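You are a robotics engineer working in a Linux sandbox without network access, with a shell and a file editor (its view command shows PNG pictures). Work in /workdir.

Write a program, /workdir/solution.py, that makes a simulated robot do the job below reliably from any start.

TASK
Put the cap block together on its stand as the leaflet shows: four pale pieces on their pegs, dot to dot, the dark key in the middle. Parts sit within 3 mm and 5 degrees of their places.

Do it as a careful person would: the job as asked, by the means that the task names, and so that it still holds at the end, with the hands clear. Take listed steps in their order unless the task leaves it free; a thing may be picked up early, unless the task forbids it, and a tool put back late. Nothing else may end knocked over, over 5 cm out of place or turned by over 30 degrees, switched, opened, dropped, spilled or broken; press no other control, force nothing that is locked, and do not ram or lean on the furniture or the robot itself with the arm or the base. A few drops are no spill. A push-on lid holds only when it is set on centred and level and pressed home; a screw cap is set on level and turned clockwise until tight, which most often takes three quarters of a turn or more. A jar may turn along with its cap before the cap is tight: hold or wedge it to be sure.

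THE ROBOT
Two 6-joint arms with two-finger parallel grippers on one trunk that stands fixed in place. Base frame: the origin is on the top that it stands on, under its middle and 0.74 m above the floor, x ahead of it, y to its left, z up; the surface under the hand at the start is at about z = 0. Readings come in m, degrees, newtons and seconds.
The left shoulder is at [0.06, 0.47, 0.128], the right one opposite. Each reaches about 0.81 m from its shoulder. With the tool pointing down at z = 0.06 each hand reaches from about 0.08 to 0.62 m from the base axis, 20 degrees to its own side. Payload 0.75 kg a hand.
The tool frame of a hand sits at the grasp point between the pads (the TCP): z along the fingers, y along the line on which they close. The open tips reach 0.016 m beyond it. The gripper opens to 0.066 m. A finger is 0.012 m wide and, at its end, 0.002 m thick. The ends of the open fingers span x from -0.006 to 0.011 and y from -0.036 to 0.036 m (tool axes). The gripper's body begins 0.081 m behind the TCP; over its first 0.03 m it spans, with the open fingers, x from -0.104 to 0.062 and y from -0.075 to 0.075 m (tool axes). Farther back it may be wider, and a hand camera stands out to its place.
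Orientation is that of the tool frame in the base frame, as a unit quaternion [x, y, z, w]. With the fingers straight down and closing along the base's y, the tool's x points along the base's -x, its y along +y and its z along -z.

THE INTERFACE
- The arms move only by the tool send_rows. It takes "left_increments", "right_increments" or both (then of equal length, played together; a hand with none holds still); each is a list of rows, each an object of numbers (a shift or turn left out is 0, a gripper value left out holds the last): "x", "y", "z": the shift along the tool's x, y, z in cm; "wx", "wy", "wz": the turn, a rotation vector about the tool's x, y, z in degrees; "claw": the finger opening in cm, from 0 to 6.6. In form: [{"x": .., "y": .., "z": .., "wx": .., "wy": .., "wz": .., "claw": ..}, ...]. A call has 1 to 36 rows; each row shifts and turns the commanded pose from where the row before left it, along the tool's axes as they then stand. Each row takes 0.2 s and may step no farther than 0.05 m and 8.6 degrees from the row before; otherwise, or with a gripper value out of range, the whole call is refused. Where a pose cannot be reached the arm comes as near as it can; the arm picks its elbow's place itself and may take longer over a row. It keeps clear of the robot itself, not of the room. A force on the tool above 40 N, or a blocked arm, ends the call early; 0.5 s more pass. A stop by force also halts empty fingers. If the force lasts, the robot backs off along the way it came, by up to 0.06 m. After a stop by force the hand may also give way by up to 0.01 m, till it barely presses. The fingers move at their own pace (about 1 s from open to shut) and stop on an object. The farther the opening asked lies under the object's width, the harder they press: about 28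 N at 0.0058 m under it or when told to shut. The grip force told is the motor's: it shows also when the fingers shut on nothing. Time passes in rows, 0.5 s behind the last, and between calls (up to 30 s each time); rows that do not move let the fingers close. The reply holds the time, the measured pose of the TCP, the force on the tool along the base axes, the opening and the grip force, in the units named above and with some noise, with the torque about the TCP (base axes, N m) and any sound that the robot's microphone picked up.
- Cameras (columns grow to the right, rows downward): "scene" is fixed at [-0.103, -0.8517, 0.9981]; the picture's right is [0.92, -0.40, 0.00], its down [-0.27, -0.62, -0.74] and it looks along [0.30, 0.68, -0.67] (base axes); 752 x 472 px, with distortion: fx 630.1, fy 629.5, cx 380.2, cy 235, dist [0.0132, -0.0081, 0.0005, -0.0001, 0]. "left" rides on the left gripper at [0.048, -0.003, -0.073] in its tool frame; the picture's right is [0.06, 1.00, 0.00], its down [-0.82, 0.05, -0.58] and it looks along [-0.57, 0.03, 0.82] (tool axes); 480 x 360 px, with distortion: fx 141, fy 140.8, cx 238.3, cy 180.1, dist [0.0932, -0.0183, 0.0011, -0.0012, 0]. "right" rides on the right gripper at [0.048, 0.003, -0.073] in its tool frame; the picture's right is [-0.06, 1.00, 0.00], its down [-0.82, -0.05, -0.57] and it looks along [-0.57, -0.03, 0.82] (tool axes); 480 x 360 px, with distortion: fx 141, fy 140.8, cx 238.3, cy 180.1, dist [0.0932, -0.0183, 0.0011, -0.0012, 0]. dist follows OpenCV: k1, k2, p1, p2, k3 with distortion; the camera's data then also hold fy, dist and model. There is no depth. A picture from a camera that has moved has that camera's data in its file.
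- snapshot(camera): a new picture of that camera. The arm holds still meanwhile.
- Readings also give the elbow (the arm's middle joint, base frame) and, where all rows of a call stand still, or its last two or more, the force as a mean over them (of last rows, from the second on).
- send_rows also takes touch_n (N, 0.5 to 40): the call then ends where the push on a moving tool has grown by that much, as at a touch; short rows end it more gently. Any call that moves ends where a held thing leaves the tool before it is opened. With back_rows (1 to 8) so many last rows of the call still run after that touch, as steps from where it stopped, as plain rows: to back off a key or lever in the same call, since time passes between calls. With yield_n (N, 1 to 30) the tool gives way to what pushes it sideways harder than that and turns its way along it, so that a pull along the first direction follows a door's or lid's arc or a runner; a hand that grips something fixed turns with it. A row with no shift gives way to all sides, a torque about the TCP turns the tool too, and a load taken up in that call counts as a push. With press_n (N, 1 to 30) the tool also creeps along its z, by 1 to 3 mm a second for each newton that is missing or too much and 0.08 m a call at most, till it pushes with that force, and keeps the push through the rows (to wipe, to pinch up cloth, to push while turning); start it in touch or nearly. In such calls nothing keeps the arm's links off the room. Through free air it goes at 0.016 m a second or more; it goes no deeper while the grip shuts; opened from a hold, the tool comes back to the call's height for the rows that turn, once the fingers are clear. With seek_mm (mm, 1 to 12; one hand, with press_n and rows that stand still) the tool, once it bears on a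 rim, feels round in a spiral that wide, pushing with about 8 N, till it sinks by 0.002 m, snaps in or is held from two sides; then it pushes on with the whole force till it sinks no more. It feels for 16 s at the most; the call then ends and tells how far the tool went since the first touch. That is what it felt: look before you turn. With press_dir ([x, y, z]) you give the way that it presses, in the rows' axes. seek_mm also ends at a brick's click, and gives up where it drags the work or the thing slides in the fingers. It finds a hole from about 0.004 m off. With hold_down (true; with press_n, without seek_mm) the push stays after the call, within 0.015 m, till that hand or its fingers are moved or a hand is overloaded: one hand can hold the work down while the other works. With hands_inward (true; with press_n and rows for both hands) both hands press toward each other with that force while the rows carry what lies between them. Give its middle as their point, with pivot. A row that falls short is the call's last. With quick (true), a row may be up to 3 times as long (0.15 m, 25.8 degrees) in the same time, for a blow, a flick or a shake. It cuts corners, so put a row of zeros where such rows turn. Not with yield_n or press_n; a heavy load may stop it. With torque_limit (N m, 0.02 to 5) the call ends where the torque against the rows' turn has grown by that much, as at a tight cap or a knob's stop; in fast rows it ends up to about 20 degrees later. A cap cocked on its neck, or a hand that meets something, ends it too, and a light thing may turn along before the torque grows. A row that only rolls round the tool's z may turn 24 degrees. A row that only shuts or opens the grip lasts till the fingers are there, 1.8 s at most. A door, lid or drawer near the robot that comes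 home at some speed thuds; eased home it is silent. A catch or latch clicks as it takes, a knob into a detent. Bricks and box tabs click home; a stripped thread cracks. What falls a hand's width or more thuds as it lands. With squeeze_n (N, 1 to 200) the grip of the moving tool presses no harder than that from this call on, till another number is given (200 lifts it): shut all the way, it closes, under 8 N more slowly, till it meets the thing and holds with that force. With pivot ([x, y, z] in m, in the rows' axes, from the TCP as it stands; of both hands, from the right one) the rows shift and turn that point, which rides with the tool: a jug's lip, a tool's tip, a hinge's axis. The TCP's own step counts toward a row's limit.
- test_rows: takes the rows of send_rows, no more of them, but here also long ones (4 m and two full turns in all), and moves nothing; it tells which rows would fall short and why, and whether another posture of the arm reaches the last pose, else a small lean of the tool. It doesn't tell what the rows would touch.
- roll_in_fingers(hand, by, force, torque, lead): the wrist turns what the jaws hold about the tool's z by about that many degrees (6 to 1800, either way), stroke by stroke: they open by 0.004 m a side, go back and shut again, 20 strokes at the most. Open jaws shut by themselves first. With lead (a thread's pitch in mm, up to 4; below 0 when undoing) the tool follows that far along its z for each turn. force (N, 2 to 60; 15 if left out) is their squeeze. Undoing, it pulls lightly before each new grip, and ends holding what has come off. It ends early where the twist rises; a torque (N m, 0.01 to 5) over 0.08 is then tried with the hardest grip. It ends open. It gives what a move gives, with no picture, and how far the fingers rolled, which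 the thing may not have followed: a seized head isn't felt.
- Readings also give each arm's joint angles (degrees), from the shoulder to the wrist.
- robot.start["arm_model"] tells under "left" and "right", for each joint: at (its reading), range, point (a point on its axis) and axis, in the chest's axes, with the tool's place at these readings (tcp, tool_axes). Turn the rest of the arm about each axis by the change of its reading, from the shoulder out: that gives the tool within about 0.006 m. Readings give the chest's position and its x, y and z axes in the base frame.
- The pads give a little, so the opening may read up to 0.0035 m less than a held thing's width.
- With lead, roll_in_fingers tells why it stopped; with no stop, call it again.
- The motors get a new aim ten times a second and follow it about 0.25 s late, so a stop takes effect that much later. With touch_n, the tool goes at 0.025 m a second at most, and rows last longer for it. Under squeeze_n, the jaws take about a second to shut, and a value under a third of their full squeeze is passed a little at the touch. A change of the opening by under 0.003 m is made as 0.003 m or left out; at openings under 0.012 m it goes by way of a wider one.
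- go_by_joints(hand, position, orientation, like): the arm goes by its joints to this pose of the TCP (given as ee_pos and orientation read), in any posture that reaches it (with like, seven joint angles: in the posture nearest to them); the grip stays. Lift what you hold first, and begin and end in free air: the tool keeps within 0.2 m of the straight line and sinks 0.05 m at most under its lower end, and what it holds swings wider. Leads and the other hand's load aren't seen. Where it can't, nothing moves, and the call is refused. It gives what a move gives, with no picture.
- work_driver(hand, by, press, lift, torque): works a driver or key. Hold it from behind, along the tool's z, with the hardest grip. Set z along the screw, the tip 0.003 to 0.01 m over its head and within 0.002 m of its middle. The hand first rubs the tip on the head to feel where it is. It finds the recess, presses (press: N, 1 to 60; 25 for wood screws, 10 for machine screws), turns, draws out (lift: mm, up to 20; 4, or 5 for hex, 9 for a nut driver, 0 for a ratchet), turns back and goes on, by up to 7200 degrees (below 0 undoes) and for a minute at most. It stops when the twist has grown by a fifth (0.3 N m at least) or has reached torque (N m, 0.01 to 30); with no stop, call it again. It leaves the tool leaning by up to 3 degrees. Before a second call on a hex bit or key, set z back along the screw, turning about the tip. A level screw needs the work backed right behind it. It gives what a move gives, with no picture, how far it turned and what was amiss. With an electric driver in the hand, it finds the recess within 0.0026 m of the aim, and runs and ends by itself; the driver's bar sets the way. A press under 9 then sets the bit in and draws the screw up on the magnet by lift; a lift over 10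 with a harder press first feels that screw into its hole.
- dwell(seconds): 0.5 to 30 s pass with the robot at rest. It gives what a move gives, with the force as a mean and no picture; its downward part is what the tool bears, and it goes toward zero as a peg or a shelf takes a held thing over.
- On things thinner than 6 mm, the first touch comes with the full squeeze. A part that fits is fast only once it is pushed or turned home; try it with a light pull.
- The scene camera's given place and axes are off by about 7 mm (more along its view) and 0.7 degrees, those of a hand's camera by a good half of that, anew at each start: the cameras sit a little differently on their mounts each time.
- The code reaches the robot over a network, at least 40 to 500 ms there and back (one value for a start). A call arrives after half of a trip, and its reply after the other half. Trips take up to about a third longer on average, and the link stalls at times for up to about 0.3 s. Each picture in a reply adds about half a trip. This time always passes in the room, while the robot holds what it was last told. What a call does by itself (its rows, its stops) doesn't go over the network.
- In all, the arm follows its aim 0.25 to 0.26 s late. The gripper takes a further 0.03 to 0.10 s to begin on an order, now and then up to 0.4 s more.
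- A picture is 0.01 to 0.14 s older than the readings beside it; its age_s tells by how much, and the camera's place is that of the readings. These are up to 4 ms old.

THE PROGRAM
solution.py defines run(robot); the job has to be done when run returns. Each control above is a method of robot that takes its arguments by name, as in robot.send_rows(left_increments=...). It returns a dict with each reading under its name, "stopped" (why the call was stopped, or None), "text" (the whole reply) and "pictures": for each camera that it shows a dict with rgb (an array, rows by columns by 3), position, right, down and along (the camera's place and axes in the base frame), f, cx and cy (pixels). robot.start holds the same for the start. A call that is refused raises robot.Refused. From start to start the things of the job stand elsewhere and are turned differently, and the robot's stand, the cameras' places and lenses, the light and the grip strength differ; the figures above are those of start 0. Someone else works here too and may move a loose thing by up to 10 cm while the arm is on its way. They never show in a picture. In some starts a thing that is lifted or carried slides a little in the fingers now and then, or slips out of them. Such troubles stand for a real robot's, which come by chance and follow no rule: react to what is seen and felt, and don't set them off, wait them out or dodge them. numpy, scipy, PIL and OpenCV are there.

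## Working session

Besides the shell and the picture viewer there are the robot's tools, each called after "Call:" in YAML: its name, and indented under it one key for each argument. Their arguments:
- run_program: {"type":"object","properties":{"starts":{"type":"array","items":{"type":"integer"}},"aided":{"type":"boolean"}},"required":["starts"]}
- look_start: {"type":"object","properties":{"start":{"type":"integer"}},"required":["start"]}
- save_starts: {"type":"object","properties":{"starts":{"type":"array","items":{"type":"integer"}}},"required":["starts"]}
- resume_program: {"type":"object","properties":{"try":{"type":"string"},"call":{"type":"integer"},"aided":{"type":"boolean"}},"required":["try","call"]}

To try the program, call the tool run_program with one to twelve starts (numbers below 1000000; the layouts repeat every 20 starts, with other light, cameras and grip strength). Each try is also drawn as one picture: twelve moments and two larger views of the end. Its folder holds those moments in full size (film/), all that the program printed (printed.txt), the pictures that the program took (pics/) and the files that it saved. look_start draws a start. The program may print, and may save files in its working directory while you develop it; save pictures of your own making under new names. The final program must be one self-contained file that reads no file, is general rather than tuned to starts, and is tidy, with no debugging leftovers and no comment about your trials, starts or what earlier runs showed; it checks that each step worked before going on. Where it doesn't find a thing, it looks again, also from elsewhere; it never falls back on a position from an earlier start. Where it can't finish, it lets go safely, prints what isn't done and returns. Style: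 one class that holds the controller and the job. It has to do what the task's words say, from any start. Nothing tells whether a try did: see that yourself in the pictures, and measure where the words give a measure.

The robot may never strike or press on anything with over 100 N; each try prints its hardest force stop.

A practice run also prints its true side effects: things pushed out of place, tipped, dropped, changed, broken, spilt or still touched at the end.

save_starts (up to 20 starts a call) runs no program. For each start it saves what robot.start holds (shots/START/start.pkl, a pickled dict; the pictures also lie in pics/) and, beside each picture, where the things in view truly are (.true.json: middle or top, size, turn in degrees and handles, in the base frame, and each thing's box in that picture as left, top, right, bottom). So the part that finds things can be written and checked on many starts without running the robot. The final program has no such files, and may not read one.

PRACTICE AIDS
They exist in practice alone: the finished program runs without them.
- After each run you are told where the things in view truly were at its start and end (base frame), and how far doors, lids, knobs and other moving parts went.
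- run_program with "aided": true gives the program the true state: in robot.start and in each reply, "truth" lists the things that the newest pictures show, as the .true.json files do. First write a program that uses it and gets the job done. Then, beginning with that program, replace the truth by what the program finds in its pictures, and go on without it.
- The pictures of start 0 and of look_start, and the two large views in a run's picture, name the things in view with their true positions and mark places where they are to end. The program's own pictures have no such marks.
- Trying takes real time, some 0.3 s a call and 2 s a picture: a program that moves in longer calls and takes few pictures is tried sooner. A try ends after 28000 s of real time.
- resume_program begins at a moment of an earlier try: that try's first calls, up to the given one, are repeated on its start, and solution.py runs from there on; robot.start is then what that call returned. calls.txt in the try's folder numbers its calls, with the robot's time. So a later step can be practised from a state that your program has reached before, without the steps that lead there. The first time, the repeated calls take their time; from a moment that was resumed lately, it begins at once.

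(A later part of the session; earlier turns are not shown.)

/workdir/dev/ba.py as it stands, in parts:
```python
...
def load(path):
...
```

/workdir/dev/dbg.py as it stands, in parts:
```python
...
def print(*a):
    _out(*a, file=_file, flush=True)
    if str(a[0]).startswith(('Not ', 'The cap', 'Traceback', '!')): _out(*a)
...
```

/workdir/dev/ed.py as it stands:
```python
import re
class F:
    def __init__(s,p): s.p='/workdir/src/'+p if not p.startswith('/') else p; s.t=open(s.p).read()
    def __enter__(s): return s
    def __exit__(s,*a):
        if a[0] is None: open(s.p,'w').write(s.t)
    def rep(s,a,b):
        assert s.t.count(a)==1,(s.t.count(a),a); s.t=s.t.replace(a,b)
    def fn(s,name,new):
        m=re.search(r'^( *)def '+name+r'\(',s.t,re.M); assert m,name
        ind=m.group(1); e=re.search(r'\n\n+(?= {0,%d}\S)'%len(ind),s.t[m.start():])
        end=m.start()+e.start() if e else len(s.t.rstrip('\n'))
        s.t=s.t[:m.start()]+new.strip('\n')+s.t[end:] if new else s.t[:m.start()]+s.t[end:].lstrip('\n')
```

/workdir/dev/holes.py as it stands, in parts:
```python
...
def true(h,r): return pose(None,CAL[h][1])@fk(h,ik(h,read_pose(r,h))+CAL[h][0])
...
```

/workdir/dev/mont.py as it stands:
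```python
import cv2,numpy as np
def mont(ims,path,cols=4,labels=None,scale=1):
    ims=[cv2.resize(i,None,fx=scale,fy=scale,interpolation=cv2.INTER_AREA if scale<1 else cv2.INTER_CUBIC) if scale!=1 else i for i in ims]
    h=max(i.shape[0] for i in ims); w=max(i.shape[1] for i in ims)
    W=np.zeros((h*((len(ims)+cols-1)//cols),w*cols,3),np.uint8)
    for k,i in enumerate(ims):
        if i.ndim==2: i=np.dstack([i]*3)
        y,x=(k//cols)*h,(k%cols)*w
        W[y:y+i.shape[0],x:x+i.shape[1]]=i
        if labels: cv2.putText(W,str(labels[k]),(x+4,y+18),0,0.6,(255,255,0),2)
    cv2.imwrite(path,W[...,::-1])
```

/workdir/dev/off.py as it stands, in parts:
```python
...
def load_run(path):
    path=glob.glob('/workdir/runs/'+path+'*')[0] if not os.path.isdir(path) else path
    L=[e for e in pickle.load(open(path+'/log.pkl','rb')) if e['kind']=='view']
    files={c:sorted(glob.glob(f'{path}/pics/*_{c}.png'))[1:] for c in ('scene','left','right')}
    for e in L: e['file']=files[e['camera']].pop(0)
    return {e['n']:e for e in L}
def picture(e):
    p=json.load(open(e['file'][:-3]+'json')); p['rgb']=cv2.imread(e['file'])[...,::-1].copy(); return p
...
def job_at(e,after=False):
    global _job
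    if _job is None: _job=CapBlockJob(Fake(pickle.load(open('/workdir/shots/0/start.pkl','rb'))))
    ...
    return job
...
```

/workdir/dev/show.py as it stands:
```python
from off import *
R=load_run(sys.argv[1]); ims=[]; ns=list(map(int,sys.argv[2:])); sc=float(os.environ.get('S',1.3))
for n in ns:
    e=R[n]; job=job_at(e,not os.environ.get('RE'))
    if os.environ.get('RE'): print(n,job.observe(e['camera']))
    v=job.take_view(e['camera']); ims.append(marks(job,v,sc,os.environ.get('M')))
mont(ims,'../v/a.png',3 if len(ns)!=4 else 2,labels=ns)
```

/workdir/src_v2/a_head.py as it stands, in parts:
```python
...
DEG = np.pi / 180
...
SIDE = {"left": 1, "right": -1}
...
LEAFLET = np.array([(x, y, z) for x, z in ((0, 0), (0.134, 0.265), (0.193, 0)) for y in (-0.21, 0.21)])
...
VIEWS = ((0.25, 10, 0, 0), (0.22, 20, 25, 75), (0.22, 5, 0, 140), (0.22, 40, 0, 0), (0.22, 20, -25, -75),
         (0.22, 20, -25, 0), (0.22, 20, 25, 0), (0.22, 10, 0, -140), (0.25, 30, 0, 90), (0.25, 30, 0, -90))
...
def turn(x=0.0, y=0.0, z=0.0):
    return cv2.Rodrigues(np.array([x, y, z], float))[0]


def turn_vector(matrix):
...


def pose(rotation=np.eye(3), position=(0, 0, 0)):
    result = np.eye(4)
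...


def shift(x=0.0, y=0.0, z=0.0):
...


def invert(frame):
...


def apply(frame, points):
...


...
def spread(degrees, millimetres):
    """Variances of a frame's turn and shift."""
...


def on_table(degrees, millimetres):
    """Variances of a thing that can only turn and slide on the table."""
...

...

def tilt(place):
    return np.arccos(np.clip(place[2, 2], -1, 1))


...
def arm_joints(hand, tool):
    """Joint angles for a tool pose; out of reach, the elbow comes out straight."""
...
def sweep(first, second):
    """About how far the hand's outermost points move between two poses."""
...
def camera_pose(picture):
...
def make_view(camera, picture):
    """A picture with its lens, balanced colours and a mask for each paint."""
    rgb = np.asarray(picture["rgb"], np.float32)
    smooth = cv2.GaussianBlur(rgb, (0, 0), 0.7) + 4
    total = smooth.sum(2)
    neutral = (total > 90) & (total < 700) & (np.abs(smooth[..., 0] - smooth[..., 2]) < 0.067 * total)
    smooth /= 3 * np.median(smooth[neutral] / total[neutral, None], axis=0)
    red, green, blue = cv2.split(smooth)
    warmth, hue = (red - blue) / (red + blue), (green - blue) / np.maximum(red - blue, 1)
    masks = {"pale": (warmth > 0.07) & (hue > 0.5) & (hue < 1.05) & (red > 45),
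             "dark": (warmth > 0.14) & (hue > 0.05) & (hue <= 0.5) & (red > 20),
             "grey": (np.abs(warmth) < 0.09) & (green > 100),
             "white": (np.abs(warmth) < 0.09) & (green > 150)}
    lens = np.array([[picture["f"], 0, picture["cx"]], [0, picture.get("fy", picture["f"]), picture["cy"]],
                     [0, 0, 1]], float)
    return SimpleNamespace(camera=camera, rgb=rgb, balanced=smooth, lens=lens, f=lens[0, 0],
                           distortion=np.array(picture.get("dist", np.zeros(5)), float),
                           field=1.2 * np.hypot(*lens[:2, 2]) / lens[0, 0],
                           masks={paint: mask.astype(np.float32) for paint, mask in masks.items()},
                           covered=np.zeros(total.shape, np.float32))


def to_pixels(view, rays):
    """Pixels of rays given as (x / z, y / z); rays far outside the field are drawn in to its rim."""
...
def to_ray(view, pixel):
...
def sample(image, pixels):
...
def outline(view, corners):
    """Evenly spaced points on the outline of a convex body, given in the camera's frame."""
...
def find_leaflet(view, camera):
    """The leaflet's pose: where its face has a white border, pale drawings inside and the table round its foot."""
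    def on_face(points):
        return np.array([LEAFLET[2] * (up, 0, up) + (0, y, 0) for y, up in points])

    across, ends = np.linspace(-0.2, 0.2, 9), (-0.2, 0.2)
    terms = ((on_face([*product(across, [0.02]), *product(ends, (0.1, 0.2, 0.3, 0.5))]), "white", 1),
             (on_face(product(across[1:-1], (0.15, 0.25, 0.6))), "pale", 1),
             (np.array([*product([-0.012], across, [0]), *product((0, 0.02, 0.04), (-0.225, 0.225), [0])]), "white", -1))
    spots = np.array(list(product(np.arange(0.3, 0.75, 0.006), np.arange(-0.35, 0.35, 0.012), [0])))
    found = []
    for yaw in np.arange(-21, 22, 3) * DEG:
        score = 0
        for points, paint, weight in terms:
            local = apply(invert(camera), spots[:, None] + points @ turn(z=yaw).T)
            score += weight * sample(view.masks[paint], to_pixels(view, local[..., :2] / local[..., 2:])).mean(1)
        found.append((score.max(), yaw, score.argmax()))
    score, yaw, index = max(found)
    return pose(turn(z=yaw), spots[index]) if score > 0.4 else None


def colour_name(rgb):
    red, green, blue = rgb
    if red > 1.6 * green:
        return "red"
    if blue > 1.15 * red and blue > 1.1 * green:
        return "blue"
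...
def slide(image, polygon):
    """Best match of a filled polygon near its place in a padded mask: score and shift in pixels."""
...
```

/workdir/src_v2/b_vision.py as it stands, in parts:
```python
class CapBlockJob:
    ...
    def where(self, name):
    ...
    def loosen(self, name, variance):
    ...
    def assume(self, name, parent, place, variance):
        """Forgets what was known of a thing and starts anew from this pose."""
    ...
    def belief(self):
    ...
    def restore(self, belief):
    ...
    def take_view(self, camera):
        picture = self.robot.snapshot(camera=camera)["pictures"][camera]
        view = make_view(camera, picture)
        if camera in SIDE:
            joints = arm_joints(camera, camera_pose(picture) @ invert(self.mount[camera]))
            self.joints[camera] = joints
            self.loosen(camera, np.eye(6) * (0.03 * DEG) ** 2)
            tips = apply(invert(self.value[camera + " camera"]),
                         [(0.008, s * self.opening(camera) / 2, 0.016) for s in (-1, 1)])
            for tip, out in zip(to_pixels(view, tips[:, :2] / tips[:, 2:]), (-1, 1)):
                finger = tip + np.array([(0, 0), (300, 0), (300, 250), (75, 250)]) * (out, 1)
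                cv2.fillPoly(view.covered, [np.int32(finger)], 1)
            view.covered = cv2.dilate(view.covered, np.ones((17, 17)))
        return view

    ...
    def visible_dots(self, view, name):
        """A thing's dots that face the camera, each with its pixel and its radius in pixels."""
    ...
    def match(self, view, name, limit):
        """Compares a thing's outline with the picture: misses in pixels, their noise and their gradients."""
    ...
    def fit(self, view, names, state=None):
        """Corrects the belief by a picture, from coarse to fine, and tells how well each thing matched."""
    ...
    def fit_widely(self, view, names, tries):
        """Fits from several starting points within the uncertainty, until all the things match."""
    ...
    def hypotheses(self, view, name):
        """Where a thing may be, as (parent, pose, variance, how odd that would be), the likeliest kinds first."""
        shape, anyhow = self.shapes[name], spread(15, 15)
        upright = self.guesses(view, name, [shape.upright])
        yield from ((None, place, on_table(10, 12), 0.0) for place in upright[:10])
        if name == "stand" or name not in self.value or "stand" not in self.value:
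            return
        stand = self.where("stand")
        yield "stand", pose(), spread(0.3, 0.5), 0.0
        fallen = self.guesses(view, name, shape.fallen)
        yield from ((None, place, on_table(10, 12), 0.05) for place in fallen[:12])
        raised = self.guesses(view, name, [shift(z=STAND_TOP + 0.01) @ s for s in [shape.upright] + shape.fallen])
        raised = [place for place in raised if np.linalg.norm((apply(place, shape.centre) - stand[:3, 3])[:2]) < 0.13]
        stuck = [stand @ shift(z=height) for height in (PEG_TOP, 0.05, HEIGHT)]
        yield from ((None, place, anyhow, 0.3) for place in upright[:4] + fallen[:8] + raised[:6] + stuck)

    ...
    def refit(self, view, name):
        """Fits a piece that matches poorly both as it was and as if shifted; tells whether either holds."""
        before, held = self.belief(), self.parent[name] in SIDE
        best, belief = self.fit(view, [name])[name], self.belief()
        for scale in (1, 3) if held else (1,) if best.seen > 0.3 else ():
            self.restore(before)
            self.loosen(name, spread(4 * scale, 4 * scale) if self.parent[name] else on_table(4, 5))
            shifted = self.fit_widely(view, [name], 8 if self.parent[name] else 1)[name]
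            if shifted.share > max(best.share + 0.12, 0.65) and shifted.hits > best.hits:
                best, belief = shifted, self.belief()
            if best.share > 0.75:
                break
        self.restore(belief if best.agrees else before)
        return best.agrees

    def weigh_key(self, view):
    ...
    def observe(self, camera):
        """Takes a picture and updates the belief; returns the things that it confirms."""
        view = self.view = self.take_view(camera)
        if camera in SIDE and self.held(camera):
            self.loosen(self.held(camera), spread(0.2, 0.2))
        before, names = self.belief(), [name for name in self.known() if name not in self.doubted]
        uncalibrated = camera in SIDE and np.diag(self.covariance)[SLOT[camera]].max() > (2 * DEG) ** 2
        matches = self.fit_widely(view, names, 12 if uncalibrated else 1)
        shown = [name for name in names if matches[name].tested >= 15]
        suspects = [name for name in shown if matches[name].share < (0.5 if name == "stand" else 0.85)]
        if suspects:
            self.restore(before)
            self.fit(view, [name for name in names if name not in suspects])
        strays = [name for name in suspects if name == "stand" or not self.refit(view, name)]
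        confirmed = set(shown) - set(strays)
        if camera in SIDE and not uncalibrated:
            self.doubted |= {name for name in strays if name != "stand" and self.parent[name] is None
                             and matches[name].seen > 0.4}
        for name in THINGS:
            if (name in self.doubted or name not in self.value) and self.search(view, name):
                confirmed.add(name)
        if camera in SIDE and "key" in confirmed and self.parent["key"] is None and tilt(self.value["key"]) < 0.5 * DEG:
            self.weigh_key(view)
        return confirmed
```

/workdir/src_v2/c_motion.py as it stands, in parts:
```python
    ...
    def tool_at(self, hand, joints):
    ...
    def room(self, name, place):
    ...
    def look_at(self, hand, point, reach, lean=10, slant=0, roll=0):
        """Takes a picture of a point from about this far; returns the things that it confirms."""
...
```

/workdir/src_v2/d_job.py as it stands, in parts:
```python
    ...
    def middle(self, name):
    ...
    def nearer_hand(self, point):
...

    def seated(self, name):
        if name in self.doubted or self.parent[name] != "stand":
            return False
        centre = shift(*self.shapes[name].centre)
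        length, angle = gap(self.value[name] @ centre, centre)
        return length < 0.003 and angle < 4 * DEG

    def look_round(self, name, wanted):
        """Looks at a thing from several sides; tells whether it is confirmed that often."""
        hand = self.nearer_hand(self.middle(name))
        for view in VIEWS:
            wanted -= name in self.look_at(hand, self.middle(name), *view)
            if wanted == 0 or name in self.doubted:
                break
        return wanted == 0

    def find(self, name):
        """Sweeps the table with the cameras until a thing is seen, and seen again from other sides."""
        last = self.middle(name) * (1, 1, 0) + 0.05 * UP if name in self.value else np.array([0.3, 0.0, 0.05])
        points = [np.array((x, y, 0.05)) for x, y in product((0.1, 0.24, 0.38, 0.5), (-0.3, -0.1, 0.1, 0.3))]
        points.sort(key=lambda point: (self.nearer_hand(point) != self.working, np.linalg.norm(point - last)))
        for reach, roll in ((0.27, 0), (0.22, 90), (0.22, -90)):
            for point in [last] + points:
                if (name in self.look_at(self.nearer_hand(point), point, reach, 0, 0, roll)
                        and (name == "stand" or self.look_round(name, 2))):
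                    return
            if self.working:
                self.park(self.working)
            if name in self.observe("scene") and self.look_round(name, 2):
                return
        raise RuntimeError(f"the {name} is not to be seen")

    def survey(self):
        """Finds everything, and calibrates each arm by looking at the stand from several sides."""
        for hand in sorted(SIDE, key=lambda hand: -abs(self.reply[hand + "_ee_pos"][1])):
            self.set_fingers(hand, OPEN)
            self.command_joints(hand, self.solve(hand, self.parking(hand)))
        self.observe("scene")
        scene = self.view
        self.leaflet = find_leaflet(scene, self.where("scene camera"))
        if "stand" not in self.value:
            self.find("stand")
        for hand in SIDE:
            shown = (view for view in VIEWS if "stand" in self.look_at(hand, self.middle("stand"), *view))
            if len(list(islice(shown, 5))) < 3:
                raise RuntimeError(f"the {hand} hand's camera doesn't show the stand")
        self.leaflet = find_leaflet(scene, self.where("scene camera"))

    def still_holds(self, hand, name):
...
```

View /workdir/v/a.png

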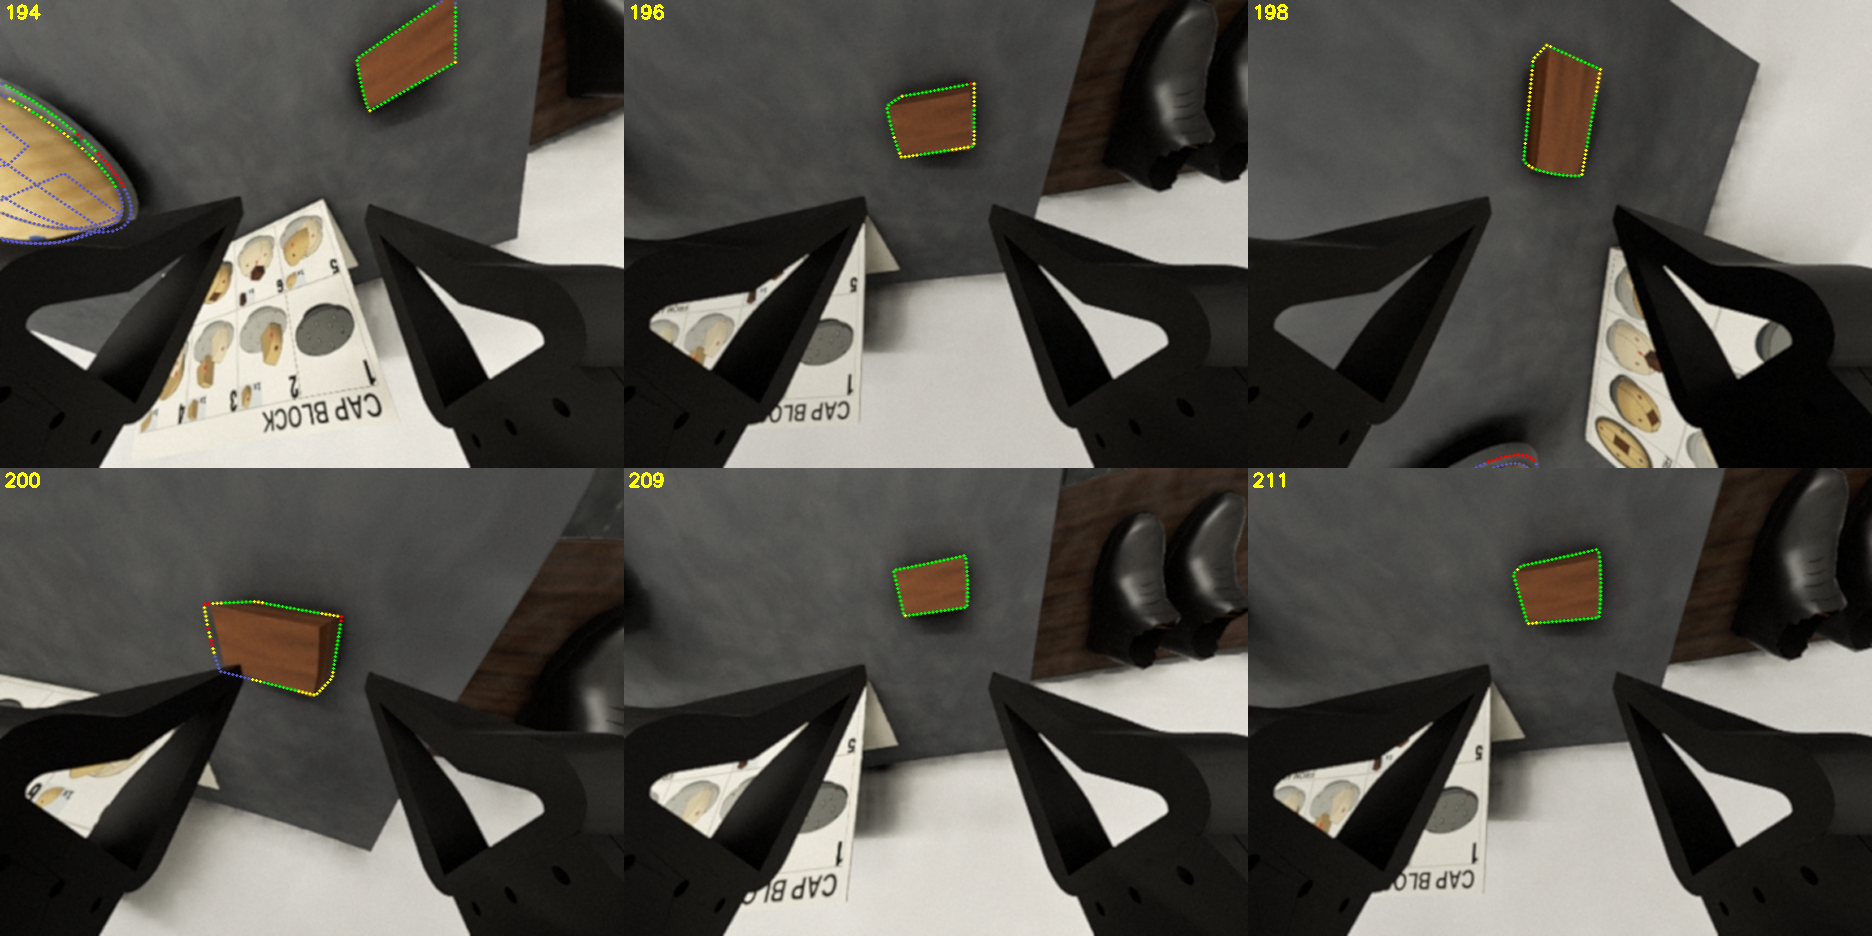

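```bash
cd /workdir/dev; export OMP_NUM_THREADS=1; M=pale S=1 python3 show.py 012_start46 14 33 35 37 50 54 2>&1 | tail -1
```

```text
(no output)
```

View /workdir/v/a.png

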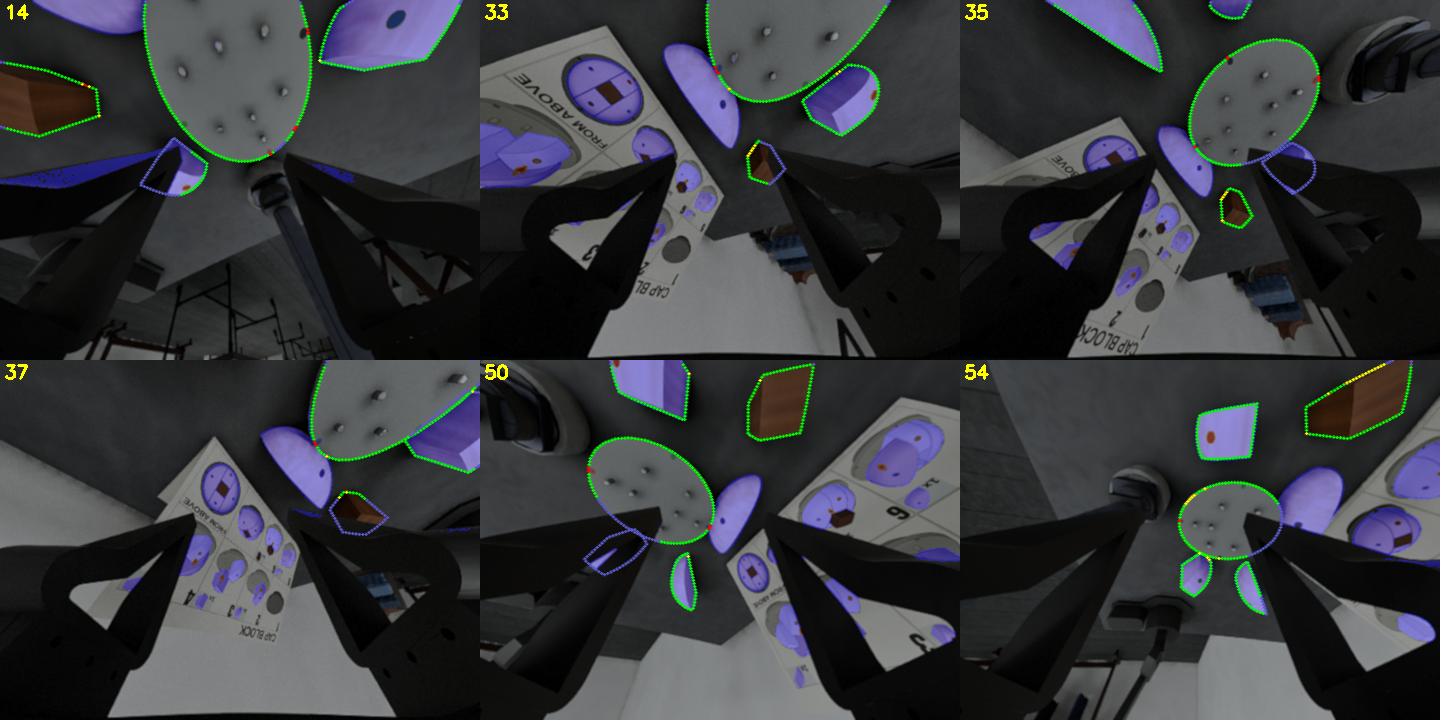

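```bash
cd /workdir/dev; export OMP_NUM_THREADS=1; cat > t19.py <<'E'
from off import *
R=load_run('012_start46')
for n in (33,37,50):
    job=job_at(R[n],True); v=job.take_view(R[n]['camera']); name='black side'; b=job.belief(); print(n,job.leaflet[:3,3], job.where('stand')[:3,3])
    for parent,place,var,odd in list(job.hypotheses(v,name))[:4]:
        job.assume(name,parent,place,var); m=job.fit(v,[name])[name]
        print(job.middle(name),round(turn_vector(job.where(name))[2]/DEG),m.hits,m.tested,round(m.seen,2),round(job.room(name,job.where(name)),4),[(mk.colour,sample(v.balanced,p)[0,0],colour_name(sample(v.balanced,p)[0,0])) for mk,p,_ in job.visible_dots(v,name)])
        job.restore(b)
E
python3 t19.py; grep -A3 -E "^PLAN nape|NUDGE|ASIDE" ../runs/012_start33/dbg.txt | grep -E "PLAN|NUDGE" | cut -c1-250;  grep -E "PLAN|NUDGE|found|LETGO" ../runs/012_start51/dbg.txt | cut -c1-250 | tail -22
```

```text
33 [ 0.3  -0.11  0.  ] [ 0.1826 -0.0268  0.0499]
[0.3082 0.0037 0.043 ] -84 75 84 0.86 -0.0532 [('black', array([66.145 , 63.9865, 58.7075], dtype=float32), 'black')]
[0.3082 0.0055 0.043 ] -84 75 84 0.86 -0.0526 [('black', array([66.145 , 63.9865, 58.7075], dtype=float32), 'black')]
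[0.3084 0.0023 0.043 ] -85 75 84 0.86 -0.0546 [('black', array([66.145 , 63.9865, 58.7075], dtype=float32), 'black')]
[0.3087 0.0078 0.043 ] -84 75 84 0.86 -0.0536 [('black', array([66.189 , 63.9984, 58.7171], dtype=float32), 'black')]
37 [ 0.3  -0.11  0.  ] [ 0.1831 -0.0269  0.0499]
[0.3088 0.0036 0.043 ] -84 55 58 0.81 -0.0534 [('black', array([61.1935, 56.1731, 48.0996], dtype=float32), 'black')]
[0.4831 0.0719 0.043 ] 93 18 48 1.0 -0.0102 []
[0.3092 0.0019 0.043 ] -84 55 58 0.81 -0.0551 [('black', array([61.1935, 56.1731, 48.0996], dtype=float32), 'black')]
[0.3093 0.0043 0.043 ] -84 55 58 0.81 -0.053 [('black', array([61.1935, 56.1731, 48.0996], dtype=float32), 'black')]
50 [ 0.3  -0.11  0.  ] [ 0.1834 -0.0271  0.0498]
[0.3088 0.005  0.043 ] -84 53 56 0.88 -0.0528 [('black', array([78.8705, 73.2277, 59.9517], dtype=float32), 'black')]
[ 0.4847 -0.1062  0.043 ] 157 22 46 1.0 -0.0716 [('black', array([92.1558, 80.5303, 62.1644], dtype=float32), None)]
[ 0.4826 -0.1031  0.043 ] 158 22 46 1.0 -0.0716 [('black', array([96.9973, 83.4213, 62.11  ], dtype=float32), None)]
[0.3093 0.0039 0.043 ] -84 53 56 0.88 -0.0533 [('black', array([78.8705, 73.2277, 59.9517], dtype=float32), 'black')]
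PLAN nape  [ 294.84 -225.28   42.79] ('right', 'toolz', array([ 0.,  0., -1.]), 'toolx', array([-1.,  0.,  0.]), 'at', array([53.,  0., 47.]), (array([ 0.1, -0. ,  0. ]), array([ 0.,  0., 45.])))
PLAN nape  [139.12  40.82  42.86] ('left', 'toolz', array([ 0.,  0., -1.]), 'toolx', array([-1.,  0.,  0.]), 'at', array([53.,  0., 47.]), False)
PLAN nape  [379.31  66.79  92.05] None
NUDGE nape [379.31  66.79  92.05] [-0.   -0.02  1.  ]
PLANPUSH nape None
PLAN key ASIDE [374.81 217.25  43.82] ('left', 'toolz', array([ 0.,  0., -1.]), 'toolx', array([ 1., -0.,  0.]), 'at', array([ 0.,  0., 80.]), (array([0.22, 0.2 , 0.  ]), array([  0.,   0., 135.])))
LETGO brow blk [-0.3   0.01  0.19] [ 0.12 -0.21  0.  ] misfit 0.73
PLAN nape  [ 191.79 -322.67   42.85] ('right', 'toolz', array([ 0.,  0., -1.]), 'toolx', array([-1.,  0.,  0.]), 'at', array([53.,  0., 47.]), False)
LETGO nape blk [-0.4  -0.48  0.49] [-0.05  0.04 -0.02] misfit 0.82
PLAN green side  [456.26   0.48  43.  ] ('left', 'toolz', array([ 0.24,  0.  , -0.97]), 'toolx', array([-0.97,  0.  , -0.24]), 'at', array([ 0., 51., 50.]), (array([0.38, 0.04, 0.  ]), array([  0.,   0., -45.])))
LETGO green side blk [141.52  50.9  -50.04] [ -0.03   0.04 -45.05] misfit 199.95
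PLAN green side  [421.01  78.36  43.01] ('left', 'toolz', array([ 0.,  0., -1.]), 'toolx', array([-1.,  0.,  0.]), 'at', array([ 0., 51., 50.]), False)
LETGO green side blk [-0.01  0.17 -0.25] [-0.14  0.11 -0.07] misfit 0.47
PLAN black side  [413.16 295.17  42.93] ('left', 'toolz', array([ 0.37,  0.  , -0.93]), 'toolx', array([-0.93,  0.  , -0.37]), 'at', array([  0., -51.,  50.]), (array([ 0.18, -0.12,  0.  ]), array([  0.,   0., -45.])))
LETGO black side blk [-137.77  -84.35  -49.8 ] [ -0.03   0.05 -44.32] misfit 218.46
PLAN nape  [333.82 -24.21  92.45] None
NUDGE nape [333.82 -24.21  92.45] [ 0.03 -0.08  1.  ]
PLANPUSH nape None
PLAN green side ASIDE [278.97  27.59  93.  ] ('left', 'toolz', array([ 0.,  0., -1.]), 'toolx', array([-1.,  0.,  0.]), 'at', array([ 0., 51., 50.]), (array([0.38, 0.04, 0.  ]), array([  0.,   0., -45.])))
LETGO green side blk [141.54  53.18 -50.1 ] [ -0.03   0.05 -45.19] misfit 201.61
PLAN green side  [420.7   80.31  42.98] ('left', 'toolz', array([ 0.,  0., -1.]), 'toolx', array([-1.,  0.,  0.]), 'at', array([ 0., 51., 57.]), False)
LETGO green side blk [-17.87 133.36 -49.91] [-0.01  0.06  0.29] misfit 143.96
PLAN green side  [261.15 160.6   43.  ] ('left', 'toolz', array([ 0.,  0., -1.]), 'toolx', array([ 1., -0.,  0.]), 'at', array([ 0., 51., 50.]), False)
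LETGO green side blk [-0.19  0.42 -0.03] [-0.05  0.26 -0.33] misfit 1.08
PLAN black side  [ 140.91 -160.93   42.94] ('right', 'toolz', array([ 0.,  0., -1.]), 'toolx', array([ 1., -0.,  0.]), 'at', array([  0., -51.,  50.]), False)
LETGO black side blk [-0.11 -0.63 -0.09] [-0.17 -0.08 -0.22] misfit 0.99
PLAN key  [138.4  -31.16  43.86] ('right', 'toolz', array([ 0.,  0., -1.]), 'toolx', array([ 1., -0.,  0.]), 'at', array([ 0.,  0., 80.]), False)
LETGO key blk [ 0.26 -0.3   0.34] [ 0.03 -0.13 -0.18] misfit 0.63
```

```bash
cd /workdir/dev; export OMP_NUM_THREADS=1; cat > t20.py <<'E'
from off import *
import re
ims=[]
for p in sorted(glob.glob('../runs/009*')+glob.glob('../runs/010*')+glob.glob('../runs/012*')):
    R=load_run(p); e=list(R.values())[0]; job=job_at(e); v=job.take_view('scene'); cam=list(R.values())[12]['after'][0]['scene camera']
    s=int(p.split('start')[1]); tr=[t for t in json.load(open(f'../shots/{s%20}/pics/000_scene.true.json'))['things'] if 'leaflet' in t['name']][0]
    T=pose(turn(z=(tr['yaw']+90)*DEG),tr['centre'][:2]+[0])@shift(-0.0965)
    L=find_leaflet(v,cam); g=v.balanced[...,1]
    pts=apply(invert(cam)@T,np.array([LEAFLET[2]*(u,0,u)+(0,y,0) for y in np.linspace(-.2,.2,9) for u in (0.02,)])); val=sample(v.balanced,to_pixels(v,pts[:,:2]/pts[:,2:]))[:,0]
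    print(s,L is not None and ((invert(T)@L)[:2,3].round(3),round(turn_vector(invert(T)@L)[2]/DEG)),np.median(val,0).round(),np.median(g).round())
    if s in(46,): ims+= [v.rgb.astype(np.uint8),np.uint8(v.rgb*0.6+v.masks['white'][...,None]*[0,0,100])]
mont(ims,'../v/a.png',2)
E
python3 t20.py
```

```text
21 (array([ 0.017, -0.024]), 4) [144. 141. 138.] 68.0
22 (array([-0.003,  0.021]), -2) [206. 201. 191.] 76.0
23 (array([0.   , 0.003]), 0) [208. 199. 187.] 75.0
24 (array([0.001, 0.008]), 1) [201. 193. 183.] 71.0
25 (array([ 0.011, -0.001]), 3) [172. 164. 151.] 74.0
26 (array([0.004, 0.014]), 0) [186. 183. 175.] 74.0
27 (array([ 0.003, -0.027]), -2) [197. 194. 187.] 75.0
28 (array([0.008, 0.012]), -5) [49. 47. 45.] 69.0
29 (array([ 0.006, -0.018]), 0) [199. 194. 186.] 72.0
30 (array([ 0.014, -0.048]), -5) [160. 156. 150.] 71.0
31 (array([0.004, 0.013]), 2) [189. 185. 178.] 75.0
32 (array([0.   , 0.016]), -2) [210. 207. 199.] 81.0
33 (array([-0.004, -0.018]), 1) [188. 184. 176.] 68.0
34 (array([ 0.003, -0.036]), 1) [203. 198. 191.] 68.0
35 (array([ 0.003, -0.022]), -1) [207. 206. 199.] 77.0
36 (array([0.006, 0.014]), -1) [170. 161. 150.] 79.0
37 (array([ 0.013, -0.027]), 0) [202. 199. 194.] 78.0
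38 (array([0.001, 0.014]), -3) [209. 202. 194.] 78.0
39 (array([ 0.018, -0.024]), 0) [114. 111. 107.] 67.0
40 (array([0.011, 0.124]), -3) [216. 211. 204.] 80.0
42 (array([0.009, 0.022]), -2) [193. 186. 177.] 83.0
44 (array([-0.002,  0.044]), 1) [208. 206. 199.] 76.0
46 (array([-0.107, -0.19 ]), 27) [212. 202. 168.] 81.0
51 (array([-0.003,  0.001]), 2) [199. 191. 183.] 73.0
```

View /workdir/v/a.png

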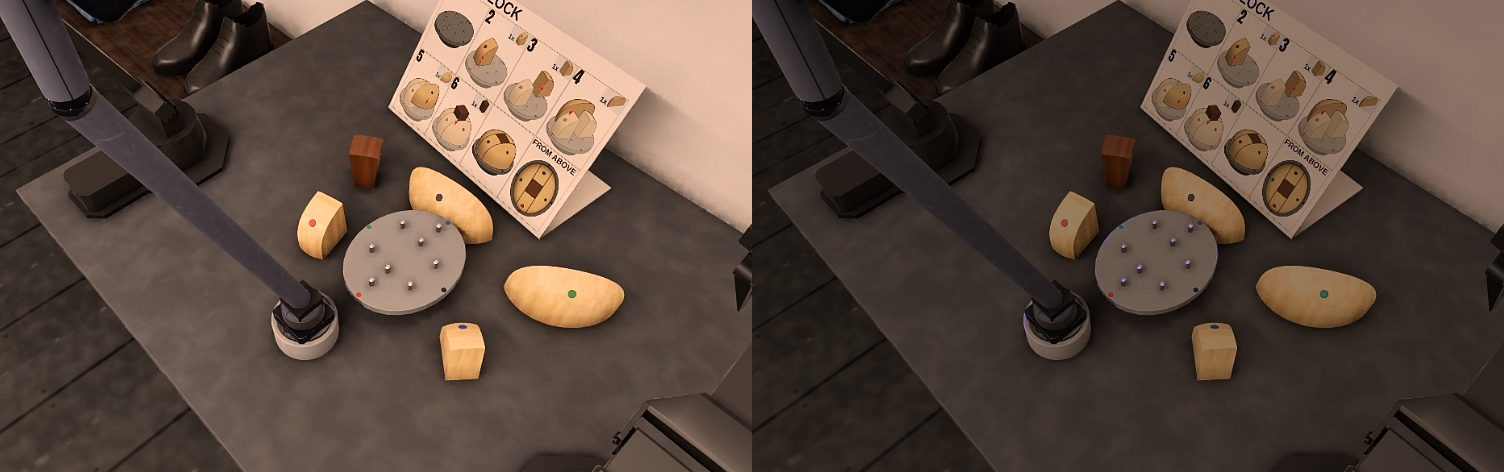

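```bash
cd /workdir/src; export OMP_NUM_THREADS=1; PYTHONPATH=../dev python3 - <<'E'
from ed import F
with F('a_head.py') as f:
    f.rep('''    neutral = (total > 90) & (total < 700) & (np.abs(smooth[..., 0] - smooth[..., 2]) < 0.067 * total)
''','''    lit, cast = (total > 90) & (total < 700), (smooth[..., 0] - smooth[..., 2]) / total
    neutral = lit & (np.abs(cast - np.percentile(cast[lit], 25)) < 0.04)
''')
    f.fn('find_leaflet','''
def find_leaflet(sightings):
    """The leaflet's pose from (view, camera pose) pairs: a white border, pale drawings, and the table round its foot."""
    def on_face(points):
        return np.array([LEAFLET[2] * (up, 0, up) + (0, y, 0) for y, up in points])

    def score(spots):
        total = 0
        for (view, camera), (points, paint, weight) in product(sightings, terms):
            placed = np.exp(1j * spots[:, 2:]) * (points @ (1, 1j, 0)) + spots[:, :2] @ [[1], [1j]]
            local = apply(invert(camera), np.stack(np.broadcast_arrays(placed.real, placed.imag, points[:, 2]), -1))
            pixels = to_pixels(view, local[..., :2] / np.maximum(local[..., 2:], 0.01))
            evidence = np.pad(((view.masks[paint] - 0.4) * (1 - view.covered))[1:-1, 1:-1], 1)
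            total += weight * sample(evidence, pixels).mean(1)
        return total

    across, ends = np.linspace(-0.2, 0.2, 9), (-0.2, 0.2)
    terms = ((on_face([*product(across, [0.03]), *product(ends, (0.1, 0.2, 0.3, 0.5))]), "white", 1),
             (on_face(product(across[1:-1], (0.15, 0.25, 0.6))), "pale", 0.5),
             (np.array([*product([-0.012], across, [0]), *product((0, 0.02, 0.04), (-0.225, 0.225), [0])]), "white", -1))
    spots = np.array(list(product(np.arange(0.35, 0.7, 0.008), np.arange(-0.25, 0.25, 0.015), np.arange(-15, 16, 3) * DEG)))
    x, y, yaw = spots[score(spots).argmax()]
    return pose(turn(z=yaw), (x, y, 0))
''')
E
cd ../dev; cat > t20.py <<'E'
from off import *
for p in sorted(glob.glob('../runs/009*')+glob.glob('../runs/010*')+glob.glob('../runs/012*')):
    R=list(load_run(p).values()); S=[]; t=time.time()
    for e in R[:12]:
        job=job_at(e); v=job.take_view(e['camera']); S.append((v,dict(job.joints)))
    job=job_at(R[12],True); out=[]
    for v,j in S: job.joints=j; out.append((v,job.where(v.camera+' camera')))
    s=int(p.split('start')[1]); tr=[t for t in json.load(open(f'../shots/{s%20}/pics/000_scene.true.json'))['things'] if 'leaflet' in t['name']][0]
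    T=pose(turn(z=(tr['yaw']+90)*DEG),tr['centre'][:2]+[0])@shift(-0.0965)
    f=lambda L:((invert(T)@L)[:2,3].round(3),round(turn_vector(invert(T)@L)[2]/DEG))
    t=time.time(); print(s,T[:2,3].round(2),f(find_leaflet(out[:1])),f(find_leaflet(out)),round(time.time()-t,1))
E
python3 t20.py; cat > t18.py <<'E'
from off import *
for run in ('010_start28','010_start31','009_start22','012_start46','012_start36'):
    R=load_run(run)
    for cam in ('left','right','scene'):
        o=[]
        for e in [e for e in R.values() if e['camera']==cam]:
            p=picture(e); v=make_view(cam,p); g=v.balanced.mean((0,1))/(p['rgb'].mean((0,1))+4); o.append((g[2]-g[0])/(g[2]+g[0]))
        print(run,cam,np.percentile(o,[0,50,100]).round(3),end='; ')
    print()
E
python3 t18.py
```

```text
21 [0.6  0.08] (array([ 0.003, -0.003]), 1) (array([ 0.003, -0.003]), 1) 1.3
22 [0.43 0.1 ] (array([-0.007,  0.013]), 1) (array([-0.006, -0.002]), 1) 1.2
23 [0.58 0.13] (array([-0.002, -0.002]), 0) (array([-0.002, -0.002]), 0) 1.2
24 [ 0.42 -0.07] (array([0.003, 0.   ]), 1) (array([-0.005, -0.   ]), 1) 1.4
25 [ 0.53 -0.2 ] (array([0.005, 0.   ]), 6) (array([-0.003,  0.015]), -3) 1.2
26 [0.43 0.07] (array([0.003, 0.012]), 0) (array([0.003, 0.012]), 0) 1.3
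27 [ 0.48 -0.01] (array([-0.005,  0.002]), -2) (array([ 0.002, -0.029]), -2) 1.2
28 [ 0.54 -0.06] (array([0.005, 0.007]), -5) (array([ 0.006, -0.008]), -2) 1.2
29 [0.59 0.02] (array([-0.007,  0.004]), 0) (array([-0.007,  0.004]), 0) 1.1
30 [ 0.53 -0.04] (array([ 0.002, -0.032]), -2) (array([ 0.003, -0.002]), 1) 1.2
31 [0.53 0.07] (array([-0.004,  0.011]), -1) (array([-0.004,  0.011]), -1) 1.3
32 [ 0.46 -0.11] (array([-0.001, -0.016]), 1) (array([-0.001, -0.001]), -2) 1.3
33 [0.53 0.  ] (array([-0.007, -0.014]), 1) (array([-0.009,  0.001]), -2) 1.4
34 [0.57 0.13] (array([-0.003, -0.021]), 1) (array([-0.003, -0.021]), 1) 1.4
35 [ 0.57 -0.08] (array([-0.   , -0.009]), 2) (array([-0.001,  0.005]), 2) 1.3
36 [ 0.48 -0.1 ] (array([-0.001, -0.   ]), -1) (array([ 0.008, -0.015]), -1) 1.3
37 [0.52 0.02] (array([ 0.003, -0.005]), 0) (array([ 0.003, -0.005]), 0) 1.2
38 [ 0.47 -0.02] (array([0.004, 0.021]), -3) (array([ 0.007, -0.024]), 0) 1.4
39 [0.47 0.01] (array([ 0.01 , -0.005]), 0) (array([ 0.01, -0.02]), 3) 1.5
40 [ 0.55 -0.1 ] (array([0.005, 0.107]), 0) (array([0.005, 0.002]), 0) 1.3
42 [0.43 0.1 ] (array([0.009, 0.014]), 1) (array([ 0.011, -0.016]), 1) 1.2
44 [ 0.42 -0.07] (array([-0.004,  0.105]), -2) (array([-0.006,  0.015]), 1) 1.3
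46 [0.43 0.07] (array([0.003, 0.012]), 0) (array([-0.004, -0.003]), 0) 1.5
51 [0.53 0.07] (array([-0.004,  0.011]), -1) (array([-0.004,  0.011]), 2) 1.6
010_start28 left [0.011 0.015 0.021]; 010_start28 right [-0.01  -0.003  0.009]; 010_start28 scene [0.041 0.041 0.041]; 
010_start31 left [0.003 0.01  0.033]; 010_start31 right [0.002 0.004 0.015]; 010_start31 scene [0.043 0.043 0.043]; 
009_start22 left [-0.002  0.007  0.034]; 009_start22 right [-0.023 -0.019 -0.002]; 009_start22 scene [-0.016 -0.016 -0.016]; 
012_start46 left [-0.03  -0.022  0.01 ]; 012_start46 right [-0.026 -0.017 -0.006]; 012_start46 scene [0.15 0.15 0.15]; 
012_start36 left [-0.014 -0.01   0.013]; 012_start36 right [-0.041 -0.035 -0.007]; 012_start36 scene [-0.046 -0.046 -0.046]; 
```

```bash
cd /workdir/src; export OMP_NUM_THREADS=1; PYTHONPATH=../dev python3 - <<'E'
from ed import F
with F('a_head.py') as f:
    f.rep("np.arange(-0.25, 0.25, 0.015), np.arange(-15, 16, 3) * DEG","np.arange(-0.3, 0.3, 0.015), np.arange(-21, 22, 3) * DEG")
    f.rep('''def tilt(place):''','''def resting(place):
    """Whether a piece stands upright on the table."""
    return tilt(place) < 0.5 * DEG and abs(place[2, 3]) < 0.002


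def tilt(place):''')
with F('b_vision.py') as f:
    f.rep('''        found = []
        for pixel, stance, yaw in product(middles[1:][boxes[1:, 4] > 50], stances, np.arange(0, 360, 15) * DEG):
            for last in (False, True):
                ray = camera[:3, :3] @ to_ray(view, pixel)
                x, y, _ = camera[:3, 3] + ray * (apply(stance, shape.centre)[2] - camera[2, 3]) / min(ray[2], -1e-6)
                place = pose(turn(z=yaw), (x, y, 0)) @ stance
                line = -0.1 < x < 0.7 and abs(y) < 0.6 and outline(view, apply(inward @ place, shape.corners))
                if not line:
                    break
                score, move = slide(image, line.pixels)
                pixel = pixel + move
                if score < 0.35:
                    break
                if last:
                    found.append((score, place))
        return''','''
        def guess(pixel, stance):
            for _ in range(2):
                ray = camera[:3, :3] @ to_ray(view, pixel)
                x, y, _ = camera[:3, 3] + ray * (apply(stance, shape.centre)[2] - camera[2, 3]) / min(ray[2], -1e-6)
                place = shift(x, y) @ stance
                line = -0.1 < x < 0.7 and abs(y) < 0.6 and outline(view, apply(inward @ place, shape.corners))
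                score, move = slide(image, line.pixels) if line else (0, 0)
                if score < 0.35:
                    return 0, None
                pixel = pixel + move
            return score, place

        found = []
        for pixel, stance in product(middles[1:][boxes[1:, 4] > 50], stances):
            scores, places = zip(*(guess(pixel, pose(turn(z=yaw * DEG)) @ stance) for yaw in range(0, 360, 15)))
            peaks = (scores > np.roll(scores, 1)) & (scores >= np.roll(scores, -1))
            found += [(scores[index], places[index]) for index in np.flatnonzero(peaks)]
        return''')
    f.rep("yield from ((None, place, on_table(10, 12), 0.05) for place in fallen[:12])","yield from ((None, place, on_table(10, 12) + spread(2, 1), 0.1) for place in fallen[:12])")
    f.rep("for place in upright[:10])","for place in upright[:8])")
    f.rep('''        for scale in (1, 3) if held else (1,) if best.seen > 0.3 else ():
            self.restore(before)
            self.loosen(name, spread(4 * scale, 4 * scale) if self.parent[name] else on_table(4, 5))
            shifted = self.fit_widely(view, [name], 8 if self.parent[name] else 1)[name]
''','''        for scale in (1, 3) if held else (1,) if best.seen > 0.3 and not self.parent[name] else ():
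            self.restore(before)
            self.loosen(name, spread(4 * scale, 4 * scale) if held else on_table(4, 5))
            shifted = self.fit_widely(view, [name], 8 if held else 1)[name]
''')
    f.rep('''        self.restore(belief if best.agrees else before)
        return best.agrees
''','''        agrees = best.agrees and (self.parent[name] or resting(self.value[name]) or best.share > 0.8)
        self.restore(belief if agrees else before)
        return agrees
''')
    f.rep('self.parent["key"] is None and tilt(self.value["key"]) < 0.5 * DEG:','resting(self.where("key")) and not self.parent["key"]:')
    f.rep('''            self.doubted |= {name for name in strays if name != "stand" and self.parent[name] is None
                             and matches[name].seen > 0.4}''','''            self.doubted |= {name for name in strays if name != "stand" and self.parent[name] is None
                             and matches[name].seen > (0.4 if resting(self.value[name]) else 0.7)}''')
    f.rep('''        view = make_view(camera, picture)
        if camera in SIDE:
            joints = arm_joints(camera, camera_pose(picture) @ invert(self.mount[camera]))
            self.joints[camera] = joints
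''','''        view = make_view(camera, picture)
        if camera in SIDE:
            self.joints[camera] = view.joints = arm_joints(camera, camera_pose(picture) @ invert(self.mount[camera]))
''')
with F('d_job.py') as f:
    f.fn('seated','''
    def seated(self, name):
        return name not in self.doubted and self.parent[name] == "stand"
''')
    f.fn('look_round','''
    def look_round(self, name):
        """Looks at a piece from several sides, until two pictures running bear out its pose."""
        hand, agreed = self.nearer_hand(self.middle(name)), 0
        for view in VIEWS:
            expected = self.where(name)
            if name in self.look_at(hand, self.middle(name), *view):
                agreed = agreed + 1 if name == "key" and resting(expected) and resting(self.where(name)) or sweep(expected, self.where(name)) < 0.015 else 0
            if agreed == 2 or name in self.doubted:
                break
        return agreed == 2
''')
    f.rep("self.look_round(name, 2))):","self.look_round(name))):"); f.rep("self.look_round(name, 2):","self.look_round(name):")
    f.rep('''        scene = self.view
        self.leaflet = find_leaflet(scene, self.where("scene camera"))
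''','''        scene, views = self.view, []
        self.leaflet = find_leaflet([(scene, self.where("scene camera"))])
''')
    f.rep('''            shown = (view for view in VIEWS if "stand" in self.look_at(hand, self.middle("stand"), *view))
            if len(list(islice(shown, 5))) < 3:
                raise RuntimeError(f"the {hand} hand's camera doesn't show the stand")
        self.leaflet = find_leaflet(scene, self.where("scene camera"))
''','''            shown = (self.view for way in VIEWS if "stand" in self.look_at(hand, self.middle("stand"), *way))
            shown = list(islice(shown, 5))
            if len(shown) < 3:
                raise RuntimeError(f"the {hand} hand's camera doesn't show the stand")
            views += [(view, self.tool_at(hand, view.joints) @ self.value[hand + " camera"]) for view in shown]
        self.leaflet = find_leaflet(views + [(scene, self.where("scene camera"))])
''')
E
cd ../dev; cat > t19.py <<'E'
from off import *
for run,ns,nm in (('012_start37',(194,196,198,200),'key'),('009_start24',[189,191,193,195,197,199,201,203],'black side'),('009_start22',(195,),'key')):
    R=load_run(run)
    for n in ns:
        if n not in R: continue
        job=job_at(R[n]); job.doubted={nm}; t=time.time(); c=job.observe(R[n]['camera']); m=job.match(job.view,nm,3); print(run,n,job.doubted,job.middle(nm).round(3),job.where(nm)[2,:3].round(2),job.where(nm)[:3,2].round(2),m.hits,m.tested,round(time.time()-t,1))
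E
python3 t19.py; python3 t4.py | cut -c1-150
```

```text
012_start37 194 set() [0.399 0.383 0.022] [-1.    0.01 -0.02] [-0.05 -1.   -0.02] 66 67 3.2
012_start37 196 set() [0.399 0.381 0.023] [-0.99 -0.03  0.12] [0.02 0.99 0.12] 63 67 3.1
012_start37 198 set() [0.399 0.381 0.021] [-0.99  0.03  0.12] [0.02 0.99 0.12] 77 83 2.9
012_start37 200 set() [0.398 0.381 0.023] [-0.99 -0.05  0.13] [0.01 0.99 0.13] 76 83 4.5
009_start24 197 {'black side'} [0.37  0.092 0.112] [0.04 0.07 1.  ] [-0.04 -0.07  1.  ] 4 20 5.3
009_start24 203 set() [0.339 0.145 0.023] [ 0.04  0.99 -0.13] [-0.41 -0.9  -0.13] 31 34 4.1
009_start22 195 set() [0.269 0.201 0.022] [-0.99 -0.01  0.11] [ 0.39 -0.91  0.11] 30 32 3.2
0 3.4 False {'brow': (-2, 10, 0), 'green side': (-2, 10, 0), 'black side': (-2, 12, 0)}
1 2.5 False {'brow': (-6, 5, -1), 'nape': (-8, 6, 0), 'black side': (-4, 6, -1), 'key': (-6, 5, 0)}
2 4.0 [0.182 0.063 0.05 ] {'brow': (0, -5, 0), 'key': (-2, -6, 2)}
3 2.6 False {'brow': (8, -12, 0), 'black side': (9, -11, 0), 'key': (8, -12, 2)}
4 4.0 False {'brow': (-10, 0, 1), 'green side': (-8, 1, 0), 'key': (-14, 0, -1)}
5 3.0 False {'brow': (-2, 14, 1), 'key': (-1, 16, 1)}
6 3.7 [ 0.189 -0.032  0.05 ] {'brow': (5, -2, 0), 'nape': (6, -2, 0), 'green side': (6, 0, 1), 'black side': (5, -2, 0), 'key': (4, -1, 1)}
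7 3.8 False {'nape': (0, -16, -1), 'black side': (1, -14, 0), 'key': (1, -14, 0)}
8 3.0 False {'nape': (-7, -11, -1), 'key': (-4, -12, -3)}
9 2.5 False {'brow': (-1, 13, 1), 'black side': (1, 14, 0), 'key': (2, 12, -5)}
10 2.4 [0.275 0.009 0.05 ] {'nape': (-6, -12, 1), 'black side': (-12, -13, 0)}
11 3.0 False {'brow': (33, -12, 0), 'nape': (37, -20, 0), 'key': (34, -14, -1)}
12 3.5 [0.232 0.011 0.05 ] {'brow': (-5, -10, 1), 'green side': (-1, -9, 0), 'key': (-2, -9, 1)}
13 2.7 False {}
14 4.6 [0.323 0.026 0.05 ] {'brow': (-10, 6, -1), 'nape': (-13, 5, 0), 'black side': (-8, 5, 0), 'key': (-10, 4, -1)}
15 3.8 False {'nape': (18, -1, 2), 'black side': (8, 3, 1), 'key': (11, 1, 3)}
16 2.7 False {'brow': (14, 8, 1), 'key': (18, 10, -1)}
17 3.4 [ 0.295 -0.087  0.05 ] {'brow': (9, -8, 1), 'nape': (13, -9, 0)}
18 3.9 False {'brow': (-7, 6, 0), 'key': (-12, 3, -7)}
19 3.8 [0.23  0.023 0.05 ] {'brow': (-4, 3, 0), 'green side': (-4, 2, 0), 'key': (-5, 4, -1)}
```

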